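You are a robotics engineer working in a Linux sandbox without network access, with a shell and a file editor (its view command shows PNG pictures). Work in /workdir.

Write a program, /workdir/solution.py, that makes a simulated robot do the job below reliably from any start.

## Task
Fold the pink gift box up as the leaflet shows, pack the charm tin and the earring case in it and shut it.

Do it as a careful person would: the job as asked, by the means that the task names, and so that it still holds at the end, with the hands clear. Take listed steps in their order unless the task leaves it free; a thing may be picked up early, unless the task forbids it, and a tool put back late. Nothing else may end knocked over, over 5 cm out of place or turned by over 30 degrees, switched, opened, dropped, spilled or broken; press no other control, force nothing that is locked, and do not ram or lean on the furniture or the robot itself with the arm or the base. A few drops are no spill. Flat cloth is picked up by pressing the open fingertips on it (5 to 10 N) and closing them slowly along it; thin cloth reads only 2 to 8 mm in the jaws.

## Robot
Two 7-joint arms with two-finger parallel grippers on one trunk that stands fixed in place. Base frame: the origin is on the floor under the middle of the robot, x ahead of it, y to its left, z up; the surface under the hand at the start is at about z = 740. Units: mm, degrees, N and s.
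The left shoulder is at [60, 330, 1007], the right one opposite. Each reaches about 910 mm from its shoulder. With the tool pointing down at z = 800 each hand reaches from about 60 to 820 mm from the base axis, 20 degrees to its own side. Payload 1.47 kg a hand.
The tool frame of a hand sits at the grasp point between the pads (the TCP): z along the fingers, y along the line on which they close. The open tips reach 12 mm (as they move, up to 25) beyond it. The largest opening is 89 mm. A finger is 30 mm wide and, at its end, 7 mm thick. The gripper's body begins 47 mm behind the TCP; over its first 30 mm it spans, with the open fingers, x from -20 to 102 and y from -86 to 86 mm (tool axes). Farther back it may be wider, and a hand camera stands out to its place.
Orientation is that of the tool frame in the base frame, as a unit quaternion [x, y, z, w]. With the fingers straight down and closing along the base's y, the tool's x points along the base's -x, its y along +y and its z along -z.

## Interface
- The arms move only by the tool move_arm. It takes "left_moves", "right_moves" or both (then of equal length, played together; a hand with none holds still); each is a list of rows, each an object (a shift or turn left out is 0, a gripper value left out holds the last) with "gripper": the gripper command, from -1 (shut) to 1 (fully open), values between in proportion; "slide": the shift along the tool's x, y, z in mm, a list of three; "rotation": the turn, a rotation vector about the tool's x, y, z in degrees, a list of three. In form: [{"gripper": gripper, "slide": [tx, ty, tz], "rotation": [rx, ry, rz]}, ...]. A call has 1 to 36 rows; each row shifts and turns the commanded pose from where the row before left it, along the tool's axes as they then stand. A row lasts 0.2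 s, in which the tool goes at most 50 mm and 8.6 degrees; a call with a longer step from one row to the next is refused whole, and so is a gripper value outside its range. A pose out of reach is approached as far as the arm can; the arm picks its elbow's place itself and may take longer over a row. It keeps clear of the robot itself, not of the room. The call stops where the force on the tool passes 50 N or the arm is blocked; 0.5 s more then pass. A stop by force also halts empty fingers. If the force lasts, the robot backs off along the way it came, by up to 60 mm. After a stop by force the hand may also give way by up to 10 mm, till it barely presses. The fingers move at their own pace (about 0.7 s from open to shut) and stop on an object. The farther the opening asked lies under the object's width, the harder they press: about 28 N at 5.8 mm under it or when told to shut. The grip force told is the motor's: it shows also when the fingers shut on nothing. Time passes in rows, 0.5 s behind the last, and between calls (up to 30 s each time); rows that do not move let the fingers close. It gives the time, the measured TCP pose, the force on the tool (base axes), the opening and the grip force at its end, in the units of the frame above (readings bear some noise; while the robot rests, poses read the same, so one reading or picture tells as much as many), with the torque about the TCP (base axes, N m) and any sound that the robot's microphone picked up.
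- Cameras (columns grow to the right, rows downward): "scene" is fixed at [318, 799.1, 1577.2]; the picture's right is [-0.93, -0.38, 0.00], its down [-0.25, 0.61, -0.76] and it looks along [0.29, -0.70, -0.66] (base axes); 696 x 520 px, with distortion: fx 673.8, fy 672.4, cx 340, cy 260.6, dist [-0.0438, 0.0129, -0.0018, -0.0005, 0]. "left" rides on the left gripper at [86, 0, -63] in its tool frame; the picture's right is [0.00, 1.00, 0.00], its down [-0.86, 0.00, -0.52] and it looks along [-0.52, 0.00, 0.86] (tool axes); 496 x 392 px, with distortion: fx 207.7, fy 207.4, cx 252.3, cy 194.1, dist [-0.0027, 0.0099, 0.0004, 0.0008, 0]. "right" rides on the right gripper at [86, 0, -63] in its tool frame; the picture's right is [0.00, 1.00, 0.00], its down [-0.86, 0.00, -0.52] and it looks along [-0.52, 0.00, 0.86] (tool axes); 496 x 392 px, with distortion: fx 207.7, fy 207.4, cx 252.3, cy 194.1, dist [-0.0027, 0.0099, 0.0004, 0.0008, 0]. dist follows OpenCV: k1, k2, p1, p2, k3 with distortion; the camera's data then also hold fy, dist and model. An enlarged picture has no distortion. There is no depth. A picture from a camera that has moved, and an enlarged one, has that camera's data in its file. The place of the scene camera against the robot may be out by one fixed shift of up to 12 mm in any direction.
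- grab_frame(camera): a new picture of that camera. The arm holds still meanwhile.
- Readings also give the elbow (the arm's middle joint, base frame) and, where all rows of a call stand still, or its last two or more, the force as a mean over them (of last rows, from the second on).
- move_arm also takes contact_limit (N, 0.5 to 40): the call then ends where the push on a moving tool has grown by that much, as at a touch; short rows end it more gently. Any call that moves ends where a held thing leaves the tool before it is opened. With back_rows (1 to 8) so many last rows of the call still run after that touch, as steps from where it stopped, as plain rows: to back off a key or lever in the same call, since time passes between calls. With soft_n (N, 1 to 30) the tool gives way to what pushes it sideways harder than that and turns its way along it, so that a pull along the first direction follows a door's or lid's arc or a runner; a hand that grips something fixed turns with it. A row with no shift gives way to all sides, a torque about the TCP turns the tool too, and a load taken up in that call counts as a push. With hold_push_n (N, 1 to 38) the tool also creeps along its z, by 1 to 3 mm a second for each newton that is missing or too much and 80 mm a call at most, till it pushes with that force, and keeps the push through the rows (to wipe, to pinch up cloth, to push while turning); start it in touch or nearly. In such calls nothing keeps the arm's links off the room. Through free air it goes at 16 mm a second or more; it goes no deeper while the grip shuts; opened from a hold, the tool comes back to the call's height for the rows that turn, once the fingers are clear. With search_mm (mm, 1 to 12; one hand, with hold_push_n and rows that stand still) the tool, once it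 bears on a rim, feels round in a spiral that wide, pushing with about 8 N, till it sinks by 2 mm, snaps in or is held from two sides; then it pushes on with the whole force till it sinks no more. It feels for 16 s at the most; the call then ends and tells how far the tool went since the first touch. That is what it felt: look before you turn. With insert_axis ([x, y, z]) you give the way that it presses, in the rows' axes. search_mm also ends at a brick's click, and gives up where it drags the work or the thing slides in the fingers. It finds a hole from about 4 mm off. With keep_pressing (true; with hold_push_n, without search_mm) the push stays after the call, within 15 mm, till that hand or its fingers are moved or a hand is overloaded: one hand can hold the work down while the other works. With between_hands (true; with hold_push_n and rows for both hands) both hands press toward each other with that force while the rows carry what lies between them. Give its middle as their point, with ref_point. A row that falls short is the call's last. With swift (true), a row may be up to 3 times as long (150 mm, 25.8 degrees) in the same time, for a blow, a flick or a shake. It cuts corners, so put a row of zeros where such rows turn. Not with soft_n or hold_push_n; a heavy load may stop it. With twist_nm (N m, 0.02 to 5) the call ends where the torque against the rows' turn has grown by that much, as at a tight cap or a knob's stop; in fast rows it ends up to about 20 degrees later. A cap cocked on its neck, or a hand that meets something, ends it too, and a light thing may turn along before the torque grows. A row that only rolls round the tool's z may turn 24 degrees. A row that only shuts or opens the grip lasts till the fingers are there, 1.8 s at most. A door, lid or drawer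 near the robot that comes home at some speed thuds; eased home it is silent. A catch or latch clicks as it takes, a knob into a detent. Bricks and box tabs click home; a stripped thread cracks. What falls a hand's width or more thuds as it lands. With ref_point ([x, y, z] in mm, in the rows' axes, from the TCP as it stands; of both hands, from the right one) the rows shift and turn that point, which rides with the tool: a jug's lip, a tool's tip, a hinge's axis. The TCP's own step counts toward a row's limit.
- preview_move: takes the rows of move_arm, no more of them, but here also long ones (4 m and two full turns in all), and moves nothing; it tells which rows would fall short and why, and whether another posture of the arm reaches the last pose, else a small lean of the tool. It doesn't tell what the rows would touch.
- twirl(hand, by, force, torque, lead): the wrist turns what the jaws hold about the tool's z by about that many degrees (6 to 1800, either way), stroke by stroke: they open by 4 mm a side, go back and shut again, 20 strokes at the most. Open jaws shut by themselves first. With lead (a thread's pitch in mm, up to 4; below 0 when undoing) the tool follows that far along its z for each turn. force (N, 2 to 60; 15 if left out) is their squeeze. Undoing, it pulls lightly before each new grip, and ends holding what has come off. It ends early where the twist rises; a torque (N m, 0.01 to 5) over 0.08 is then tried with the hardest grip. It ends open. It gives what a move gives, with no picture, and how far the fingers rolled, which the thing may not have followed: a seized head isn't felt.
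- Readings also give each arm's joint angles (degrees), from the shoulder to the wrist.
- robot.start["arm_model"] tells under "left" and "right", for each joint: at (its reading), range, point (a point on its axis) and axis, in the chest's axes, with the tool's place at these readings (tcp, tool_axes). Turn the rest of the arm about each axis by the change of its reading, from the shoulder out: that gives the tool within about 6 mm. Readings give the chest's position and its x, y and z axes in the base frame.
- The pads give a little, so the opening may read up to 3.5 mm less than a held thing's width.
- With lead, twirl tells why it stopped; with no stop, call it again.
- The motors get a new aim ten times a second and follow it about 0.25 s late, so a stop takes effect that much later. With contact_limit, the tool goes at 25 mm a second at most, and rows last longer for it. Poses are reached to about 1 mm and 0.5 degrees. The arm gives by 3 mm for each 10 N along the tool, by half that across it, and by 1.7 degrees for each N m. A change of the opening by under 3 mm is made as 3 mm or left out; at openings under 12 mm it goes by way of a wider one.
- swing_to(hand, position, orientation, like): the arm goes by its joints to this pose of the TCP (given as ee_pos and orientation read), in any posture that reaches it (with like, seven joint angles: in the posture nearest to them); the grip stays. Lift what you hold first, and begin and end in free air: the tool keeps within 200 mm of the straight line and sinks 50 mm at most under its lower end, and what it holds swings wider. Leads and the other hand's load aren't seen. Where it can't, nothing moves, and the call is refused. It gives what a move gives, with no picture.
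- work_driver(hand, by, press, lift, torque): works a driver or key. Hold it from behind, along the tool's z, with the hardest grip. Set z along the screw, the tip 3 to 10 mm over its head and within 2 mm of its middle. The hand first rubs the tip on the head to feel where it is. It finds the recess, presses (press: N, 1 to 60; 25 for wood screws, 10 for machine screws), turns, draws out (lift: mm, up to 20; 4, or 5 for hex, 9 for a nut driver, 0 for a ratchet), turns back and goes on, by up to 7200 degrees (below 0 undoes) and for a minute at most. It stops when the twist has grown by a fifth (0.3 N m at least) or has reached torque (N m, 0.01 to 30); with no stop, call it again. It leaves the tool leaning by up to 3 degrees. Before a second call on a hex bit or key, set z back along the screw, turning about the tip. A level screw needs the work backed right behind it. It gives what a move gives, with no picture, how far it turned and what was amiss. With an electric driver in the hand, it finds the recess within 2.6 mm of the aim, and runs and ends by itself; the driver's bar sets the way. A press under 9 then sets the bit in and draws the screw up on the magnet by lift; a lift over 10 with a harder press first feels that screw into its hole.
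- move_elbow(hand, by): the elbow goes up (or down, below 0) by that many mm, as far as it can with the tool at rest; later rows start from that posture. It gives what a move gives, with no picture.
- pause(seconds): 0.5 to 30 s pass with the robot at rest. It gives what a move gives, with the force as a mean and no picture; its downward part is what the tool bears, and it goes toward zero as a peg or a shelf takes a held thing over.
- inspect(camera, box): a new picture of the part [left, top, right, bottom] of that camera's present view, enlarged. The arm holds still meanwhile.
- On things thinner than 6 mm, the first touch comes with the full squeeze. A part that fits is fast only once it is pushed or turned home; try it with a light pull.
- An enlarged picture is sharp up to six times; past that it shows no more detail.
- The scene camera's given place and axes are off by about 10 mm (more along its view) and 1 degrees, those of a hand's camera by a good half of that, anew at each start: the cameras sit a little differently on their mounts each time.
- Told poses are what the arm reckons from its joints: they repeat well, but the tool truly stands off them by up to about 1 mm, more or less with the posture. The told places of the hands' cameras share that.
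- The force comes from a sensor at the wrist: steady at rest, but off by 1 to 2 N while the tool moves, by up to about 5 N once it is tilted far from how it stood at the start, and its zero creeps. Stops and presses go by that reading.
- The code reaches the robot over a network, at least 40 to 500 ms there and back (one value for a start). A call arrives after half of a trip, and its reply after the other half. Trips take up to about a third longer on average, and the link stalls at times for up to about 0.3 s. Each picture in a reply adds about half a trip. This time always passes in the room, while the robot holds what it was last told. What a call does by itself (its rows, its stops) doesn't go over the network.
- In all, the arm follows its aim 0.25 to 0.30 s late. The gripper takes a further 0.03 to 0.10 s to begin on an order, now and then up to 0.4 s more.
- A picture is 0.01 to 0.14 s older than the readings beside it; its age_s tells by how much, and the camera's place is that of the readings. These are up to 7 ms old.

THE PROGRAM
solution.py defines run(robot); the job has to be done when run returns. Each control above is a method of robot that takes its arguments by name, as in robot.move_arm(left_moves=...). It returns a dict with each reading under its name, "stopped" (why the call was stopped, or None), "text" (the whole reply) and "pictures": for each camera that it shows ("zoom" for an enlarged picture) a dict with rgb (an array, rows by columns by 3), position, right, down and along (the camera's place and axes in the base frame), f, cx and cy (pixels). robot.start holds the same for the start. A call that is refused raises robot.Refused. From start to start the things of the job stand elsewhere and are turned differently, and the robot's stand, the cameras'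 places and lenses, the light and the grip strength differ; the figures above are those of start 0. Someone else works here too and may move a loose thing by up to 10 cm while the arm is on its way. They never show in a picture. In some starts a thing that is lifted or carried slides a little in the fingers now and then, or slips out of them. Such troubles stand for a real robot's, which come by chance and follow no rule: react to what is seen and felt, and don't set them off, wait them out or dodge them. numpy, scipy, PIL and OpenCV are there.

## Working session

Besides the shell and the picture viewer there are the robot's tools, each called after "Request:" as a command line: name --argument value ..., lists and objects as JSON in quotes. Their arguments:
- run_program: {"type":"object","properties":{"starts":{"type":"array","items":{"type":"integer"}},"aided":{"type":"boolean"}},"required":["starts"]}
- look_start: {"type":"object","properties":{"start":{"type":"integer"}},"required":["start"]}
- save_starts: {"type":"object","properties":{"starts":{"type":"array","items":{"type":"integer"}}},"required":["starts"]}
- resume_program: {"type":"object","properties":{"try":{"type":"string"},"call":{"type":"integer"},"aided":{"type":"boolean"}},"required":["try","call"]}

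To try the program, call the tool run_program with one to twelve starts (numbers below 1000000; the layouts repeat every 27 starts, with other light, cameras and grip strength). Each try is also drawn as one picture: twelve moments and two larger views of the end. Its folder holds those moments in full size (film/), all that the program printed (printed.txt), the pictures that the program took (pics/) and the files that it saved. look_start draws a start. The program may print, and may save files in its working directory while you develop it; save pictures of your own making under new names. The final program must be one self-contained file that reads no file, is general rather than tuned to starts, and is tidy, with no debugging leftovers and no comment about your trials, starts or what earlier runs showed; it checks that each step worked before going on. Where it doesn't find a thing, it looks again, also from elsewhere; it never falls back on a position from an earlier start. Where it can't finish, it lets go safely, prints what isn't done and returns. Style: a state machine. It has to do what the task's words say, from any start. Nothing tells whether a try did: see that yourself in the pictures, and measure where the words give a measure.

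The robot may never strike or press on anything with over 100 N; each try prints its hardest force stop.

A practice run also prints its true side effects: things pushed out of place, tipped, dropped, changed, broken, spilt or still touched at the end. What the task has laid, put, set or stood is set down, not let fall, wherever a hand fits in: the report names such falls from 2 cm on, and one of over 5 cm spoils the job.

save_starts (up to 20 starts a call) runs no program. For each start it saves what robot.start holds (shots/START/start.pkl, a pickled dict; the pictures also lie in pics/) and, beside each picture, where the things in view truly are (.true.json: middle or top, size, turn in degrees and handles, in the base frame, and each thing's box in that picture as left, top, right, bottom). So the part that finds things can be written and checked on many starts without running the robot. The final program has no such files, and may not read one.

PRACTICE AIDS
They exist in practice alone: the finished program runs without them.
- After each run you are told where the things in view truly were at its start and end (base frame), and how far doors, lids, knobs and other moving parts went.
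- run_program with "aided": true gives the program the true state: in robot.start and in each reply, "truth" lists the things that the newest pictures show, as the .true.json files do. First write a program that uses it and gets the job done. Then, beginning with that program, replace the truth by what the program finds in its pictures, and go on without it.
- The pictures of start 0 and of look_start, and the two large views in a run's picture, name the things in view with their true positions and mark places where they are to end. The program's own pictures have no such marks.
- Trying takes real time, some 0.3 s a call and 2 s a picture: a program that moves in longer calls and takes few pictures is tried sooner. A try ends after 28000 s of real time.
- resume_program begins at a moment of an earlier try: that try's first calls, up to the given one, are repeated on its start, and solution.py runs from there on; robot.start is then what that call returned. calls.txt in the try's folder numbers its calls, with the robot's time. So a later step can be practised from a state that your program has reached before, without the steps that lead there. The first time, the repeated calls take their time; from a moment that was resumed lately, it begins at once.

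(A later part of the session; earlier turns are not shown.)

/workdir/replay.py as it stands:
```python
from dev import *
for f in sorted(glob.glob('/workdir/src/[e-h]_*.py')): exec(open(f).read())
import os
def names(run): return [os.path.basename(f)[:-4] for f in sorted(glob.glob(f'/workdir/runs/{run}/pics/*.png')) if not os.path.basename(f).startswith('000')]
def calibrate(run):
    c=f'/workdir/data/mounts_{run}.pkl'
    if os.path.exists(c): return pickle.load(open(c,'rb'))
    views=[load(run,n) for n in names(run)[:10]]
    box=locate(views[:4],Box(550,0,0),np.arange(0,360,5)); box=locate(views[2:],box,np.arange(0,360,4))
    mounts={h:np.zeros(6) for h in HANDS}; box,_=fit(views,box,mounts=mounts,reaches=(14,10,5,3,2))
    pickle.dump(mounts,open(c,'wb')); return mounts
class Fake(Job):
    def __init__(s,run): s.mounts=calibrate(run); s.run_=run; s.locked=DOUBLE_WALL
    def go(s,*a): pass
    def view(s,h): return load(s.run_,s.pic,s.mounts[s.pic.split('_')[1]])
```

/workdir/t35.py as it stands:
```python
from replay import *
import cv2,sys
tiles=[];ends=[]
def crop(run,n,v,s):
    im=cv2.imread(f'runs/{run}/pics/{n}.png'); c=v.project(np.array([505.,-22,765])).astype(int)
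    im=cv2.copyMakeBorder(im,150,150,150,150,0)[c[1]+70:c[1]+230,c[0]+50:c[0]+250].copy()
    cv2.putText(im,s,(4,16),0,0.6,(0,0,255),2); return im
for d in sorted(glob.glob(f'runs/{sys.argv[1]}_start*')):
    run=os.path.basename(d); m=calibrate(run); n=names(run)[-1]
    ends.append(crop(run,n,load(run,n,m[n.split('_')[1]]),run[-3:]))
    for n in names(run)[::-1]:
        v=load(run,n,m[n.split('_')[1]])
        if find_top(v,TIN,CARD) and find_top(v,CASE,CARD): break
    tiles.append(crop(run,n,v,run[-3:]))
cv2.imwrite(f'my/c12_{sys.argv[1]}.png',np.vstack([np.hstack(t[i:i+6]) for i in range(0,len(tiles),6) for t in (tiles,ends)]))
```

View /workdir/my/c12_079.png

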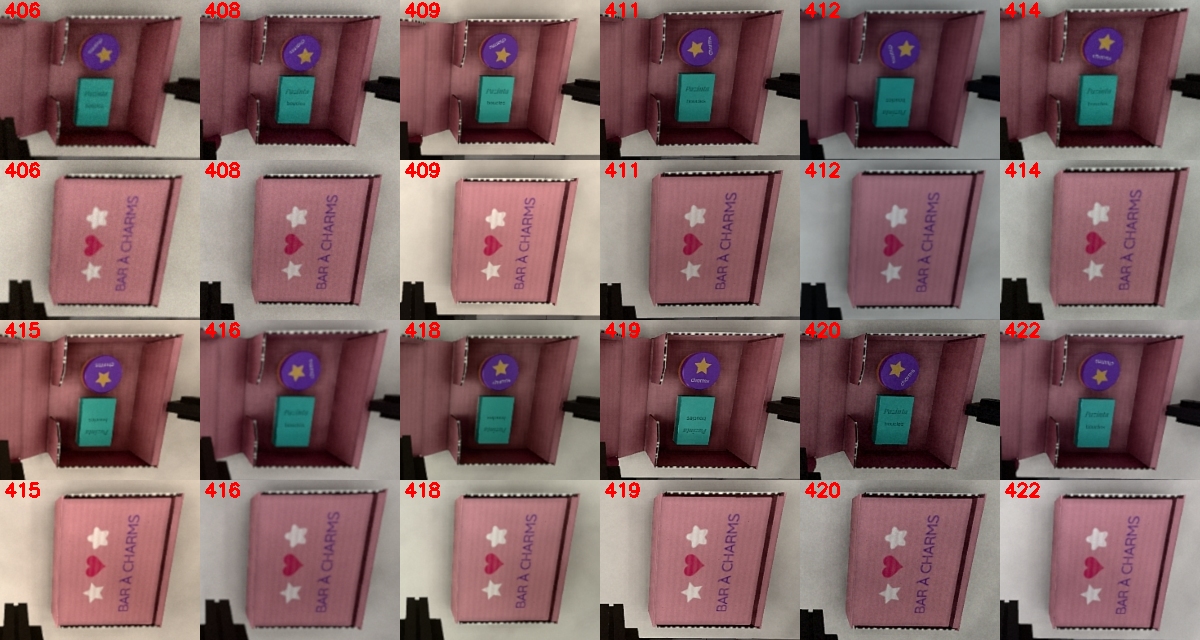

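Request:
run_program --starts '[423,426,427]'

```text
start 423: the program ran to its end; ended at 729 s after 313 calls; force stops 0; side effects: none; picture: runs/080_start423/film.png
truly, at the start (base frame, mm): pink gift box middle [541.0, 60.0, 741.0], turned -72.0 degrees; charm tin middle [542.0, 332.0, 748.0], turned -116.0 degrees; pink gift box inside top [542.0, 61.0, 743.0], turned -72.0 degrees; earring case middle [461.0, -260.0, 748.0], turned -145.0 degrees; pink gift box left front ear middle [420.0, 133.0, 741.0], turned to -0.0 degrees (shut 90.0, open 0.0); pink gift box right front ear middle [486.0, -70.0, 741.0], turned to -0.0 degrees (shut 90.0, open 0.0); pink gift box left side middle [507.0, 162.0, 741.0], turned to -0.0 degrees (shut 90.0, open 0.0); pink gift box inner wall middle [399.0, 14.0, 741.0], turned to -0.0 degrees (shut 90.0, open 0.0); pink gift box wall top middle [426.0, 23.0, 741.0], turned to -0.0 degrees (shut 90.0, open 0.0); pink gift box front wall middle [453.0, 32.0, 741.0], turned to -0.0 degrees (shut 90.0, open 0.0); pink gift box right side middle [574.0, -41.0, 741.0], turned to -0.0 degrees (shut 90.0, open 0.0); pink gift box left back ear middle [595.0, 191.0, 741.0], turned to 0.0 degrees (shut 90.0, open 0.0); pink gift box back wall middle [628.0, 89.0, 741.0], turned to -0.0 degrees (shut 90.0, open 0.0); pink gift box right back ear middle [661.0, -13.0, 741.0], turned to 0.0 degrees (shut 90.0, open 0.0); pink gift box left lid wing middle [684.0, 208.0, 741.0], turned to 0.0 degrees (shut 90.0, open 0.0); pink gift box lid middle [711.0, 116.0, 741.0], turned to -0.0 degrees (shut 90.0, open 0.0)
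truly, at the end (base frame, mm): pink gift box inside top [506.0, -26.0, 743.0], turned 0.0 degrees; pink gift box wall top middle [506.0, -91.0, 792.0], turned to 91.1 degrees (shut 90.0, open 0.0); pink gift box front wall middle [506.0, -95.0, 767.0], turned to 89.4 degrees (shut 90.0, open 0.0); pink gift box inner wall middle [506.0, -87.0, 767.0], turned to 88.1 degrees (shut 90.0, open 0.0); pink gift box lid flap middle [506.0, -83.0, 770.0], turned to 86.5 degrees (shut 90.0, open 0.0); pink gift box back wall middle [506.0, 40.0, 767.0], turned to 87.6 degrees (shut 90.0, open 0.0); pink gift box lid middle [506.0, -21.0, 792.0], turned to 93.2 degrees (shut 90.0, open 0.0); pink gift box left side middle [425.0, -28.0, 767.0], turned to 90.9 degrees (shut 90.0, open 0.0); pink gift box left lid wing middle [429.0, -24.0, 773.0], turned to 90.6 degrees (shut 90.0, open 0.0)
truly, parts that move: pink gift box left front ear turns from 90 (shut) to 0 (open) degrees: -0 at the start, -1.1 to 154.6 on the way, 89.6 at the end; pink gift box right front ear turns from 90 (shut) to 0 (open) degrees: -0 at the start, -2.8 to 151.6 on the way, 89.6 at the end; pink gift box left side turns from 90 (shut) to 0 (open) degrees: -0 at the start, -0 to 134.8 on the way, 90.9 at the end; pink gift box inner wall turns from 90 (shut) to 0 (open) degrees: -0 at the start, -0 to 110.1 on the way, 88.1 at the end; pink gift box wall top turns from 90 (shut) to 0 (open) degrees: -0 at the start, -0 to 93.8 on the way, 91.1 at the end; pink gift box front wall turns from 90 (shut) to 0 (open) degrees: -0 at the start, -0 to 90.5 on the way, 89.4 at the end; pink gift box right side turns from 90 (shut) to 0 (open) degrees: -0 at the start, -0 to 135.9 on the way, 90.9 at the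 end; pink gift box left back ear turns from 90 (shut) to 0 (open) degrees: 0 at the start, -1.1 to 172 on the way, 89.5 at the end

start 426: the program ran to its end; ended at 734 s after 298 calls; force stops 0; side effects: none; picture: runs/080_start426/film.png
truly, at the start (base frame, mm): pink gift box middle [529.0, 27.0, 741.0], turned -97.0 degrees; charm tin middle [531.0, 275.0, 748.0], turned 51.0 degrees; pink gift box inside top [531.0, 27.0, 743.0], turned -97.0 degrees; earring case middle [484.0, -339.0, 748.0], turned -147.0 degrees; pink gift box left front ear middle [451.0, 144.0, 741.0], turned to -0.0 degrees (shut 90.0, open 0.0); pink gift box left side middle [543.0, 133.0, 741.0], turned to -0.0 degrees (shut 90.0, open 0.0); pink gift box wall top middle [409.0, 42.0, 741.0], turned to -0.0 degrees (shut 90.0, open 0.0); pink gift box front wall middle [438.0, 38.0, 741.0], turned to -0.0 degrees (shut 90.0, open 0.0); pink gift box inner wall middle [381.0, 45.0, 741.0], turned to -0.0 degrees (shut 90.0, open 0.0); pink gift box right front ear middle [424.0, -68.0, 741.0], turned to -0.0 degrees (shut 90.0, open 0.0); pink gift box right side middle [516.0, -80.0, 741.0], turned to -0.0 degrees (shut 90.0, open 0.0); pink gift box left back ear middle [634.0, 121.0, 741.0], turned to 0.0 degrees (shut 90.0, open 0.0); pink gift box back wall middle [621.0, 15.0, 741.0], turned to -0.0 degrees (shut 90.0, open 0.0); pink gift box right back ear middle [607.0, -91.0, 741.0], turned to 0.0 degrees (shut 90.0, open 0.0); pink gift box left lid wing middle [722.0, 99.0, 741.0], turned to 0.0 degrees (shut 90.0, open 0.0)
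truly, at the end (base frame, mm): pink gift box inside top [505.0, -26.0, 743.0], turned 0.0 degrees; pink gift box wall top middle [505.0, -91.0, 793.0], turned to 89.3 degrees (shut 90.0, open 0.0); pink gift box front wall middle [505.0, -94.0, 767.0], turned to 89.4 degrees (shut 90.0, open 0.0); pink gift box inner wall middle [505.0, -87.0, 767.0], turned to 89.9 degrees (shut 90.0, open 0.0); pink gift box lid flap middle [505.0, -83.0, 770.0], turned to 86.8 degrees (shut 90.0, open 0.0); pink gift box back wall middle [505.0, 40.0, 767.0], turned to 87.6 degrees (shut 90.0, open 0.0); pink gift box lid middle [505.0, -20.0, 792.0], turned to 92.9 degrees (shut 90.0, open 0.0); pink gift box left lid wing middle [428.0, -23.0, 773.0], turned to 90.8 degrees (shut 90.0, open 0.0); pink gift box left side middle [423.0, -27.0, 767.0], turned to 89.3 degrees (shut 90.0, open 0.0)
truly, parts that move: pink gift box left front ear turns from 90 (shut) to 0 (open) degrees: -0 at the start, -2 to 148.7 on the way, 89.6 at the end; pink gift box left side turns from 90 (shut) to 0 (open) degrees: -0 at the start, -0 to 135.4 on the way, 89.3 at the end; pink gift box wall top turns from 90 (shut) to 0 (open) degrees: -0 at the start, -0 to 91.1 on the way, 89.3 at the end; pink gift box front wall turns from 90 (shut) to 0 (open) degrees: -0 at the start, -0 to 90.5 on the way, 89.4 at the end; pink gift box inner wall turns from 90 (shut) to 0 (open) degrees: -0 at the start, -0 to 110.8 on the way, 89.9 at the end; pink gift box right front ear turns from 90 (shut) to 0 (open) degrees: -0 at the start, -1.5 to 153.9 on the way, 89.6 at the end; pink gift box right side turns from 90 (shut) to 0 (open) degrees: -0 at the start, -0 to 135.1 on the way, 89.3 at the end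; pink gift box left back ear turns from 90 (shut) to 0 (open) degrees: 0 at the start, -2 to 170.5 on the way, 89.5 at the end

start 427: the program ran to its end; ended at 789 s after 366 calls; force stops 0; side effects: none; picture: runs/080_start427/film.png
truly, at the start (base frame, mm): pink gift box middle [579.0, 7.0, 741.0], turned -118.0 degrees; charm tin middle [659.0, 333.0, 748.0], turned 169.0 degrees; pink gift box inside top [581.0, 6.0, 743.0], turned -118.0 degrees; earring case middle [596.0, -252.0, 748.0], turned 14.0 degrees; pink gift box right side middle [530.0, -88.0, 741.0], turned to -0.0 degrees (shut 90.0, open 0.0); pink gift box right back ear middle [611.0, -131.0, 741.0], turned to 0.0 degrees (shut 90.0, open 0.0); pink gift box right front ear middle [448.0, -45.0, 741.0], turned to -0.0 degrees (shut 90.0, open 0.0); pink gift box right lid wing middle [696.0, -163.0, 741.0], turned to 0.0 degrees (shut 90.0, open 0.0); pink gift box inner wall middle [447.0, 76.0, 741.0], turned to -0.0 degrees (shut 90.0, open 0.0); pink gift box left front ear middle [547.0, 144.0, 741.0], turned to -0.0 degrees (shut 90.0, open 0.0); pink gift box wall top middle [472.0, 63.0, 741.0], turned to -0.0 degrees (shut 90.0, open 0.0); pink gift box back wall middle [661.0, -36.0, 741.0], turned to -0.0 degrees (shut 90.0, open 0.0); pink gift box front wall middle [498.0, 49.0, 741.0], turned to -0.0 degrees (shut 90.0, open 0.0); pink gift box lid middle [738.0, -76.0, 741.0], turned to -0.0 degrees (shut 90.0, open 0.0); pink gift box left side middle [629.0, 102.0, 741.0], turned to -0.0 degrees (shut 90.0, open 0.0); pink gift box left back ear middle [710.0, 59.0, 741.0], turned to 0.0 degrees (shut 90.0, open 0.0)
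truly, at the end (base frame, mm): pink gift box inside top [518.0, -26.0, 743.0], turned 0.0 degrees; pink gift box wall top middle [518.0, -91.0, 793.0], turned to 90.3 degrees (shut 90.0, open 0.0); pink gift box front wall middle [518.0, -95.0, 767.0], turned to 89.4 degrees (shut 90.0, open 0.0); pink gift box inner wall middle [518.0, -87.0, 767.0], turned to 88.9 degrees (shut 90.0, open 0.0); pink gift box lid flap middle [518.0, -83.0, 771.0], turned to 86.8 degrees (shut 90.0, open 0.0); pink gift box back wall middle [518.0, 40.0, 767.0], turned to 87.5 degrees (shut 90.0, open 0.0); pink gift box lid middle [518.0, -21.0, 792.0], turned to 92.9 degrees (shut 90.0, open 0.0); pink gift box left lid wing middle [441.0, -24.0, 773.0], turned to 88.8 degrees (shut 90.0, open 0.0); pink gift box left side middle [436.0, -28.0, 767.0], turned to 89.3 degrees (shut 90.0, open 0.0)
truly, parts that move: pink gift box right side turns from 90 (shut) to 0 (open) degrees: -0 at the start, -0.1 to 134 on the way, 89.3 at the end; pink gift box right back ear turns from 90 (shut) to 0 (open) degrees: 0 at the start, -0.1 to 172 on the way, 89.5 at the end; pink gift box right front ear turns from 90 (shut) to 0 (open) degrees: -0 at the start, -0 to 155.4 on the way, 89.6 at the end; pink gift box right lid wing turns from 90 (shut) to 0 (open) degrees: 0 at the start, 0 to 172 on the way, 89.8 at the end; pink gift box inner wall turns from 90 (shut) to 0 (open) degrees: -0 at the start, -0 to 109.8 on the way, 88.9 at the end; pink gift box left front ear turns from 90 (shut) to 0 (open) degrees: -0 at the start, -1.4 to 150 on the way, 89.6 at the end; pink gift box wall top turns from 90 (shut) to 0 (open) degrees: -0 at the start, -0 to 97.8 on the way, 90.3 at the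 end; pink gift box back wall turns from 90 (shut) to 0 (open) degrees: -0 at the start, -0.3 to 90.5 on the way, 87.5 at the end
```

```bash
cd /workdir && python t35.py 080; cmp solution.py final_078.py && cmp solution.py runs/080_start427/solution.py && cmp solution.py runs/078_start297/solution.py && echo same; grep -n "#" solution.py | grep -v -- "-----"; grep -n "print(\|^import\|^from" solution.py
```

```text
same
547:    least = np.interp(green, [0, 0.8, 1.1], [0.02, 0.22, 0.1])  # glare pales it
556:Item = namedtuple('Item', 'name length width faces')  # faces: a colour, and how far down the sides it shows
559:Sighting = namedtuple('Sighting', 'p heading misfit')  # misfit: under FLAT if flat, FLAT if not, inf if a guess
909:        if opening is None:  # the outer finger stays on the wall
1187:            if seen and seen.misfit == FLAT:  # it may only be glare that hides a part of its top
1262:                return  # the hand shades it, but it has just been seen to lie flat
9:import re
10:from collections import Counter, namedtuple
11:from itertools import product
13:import cv2
14:import numpy as np
15:from scipy.spatial.transform import Rotation
1708:                print(f'Trouble in {step.words}: {trouble}')
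1716:        print('Not done:', '; '.join(later.words for later in steps[steps.index(step):]))
1720:            print('The hands may not be clear:', trouble)
```

View /workdir/my/c12_080.png

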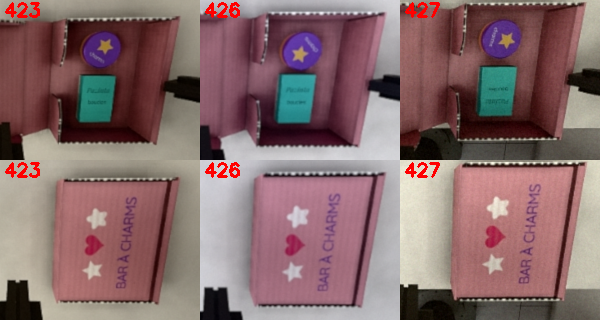

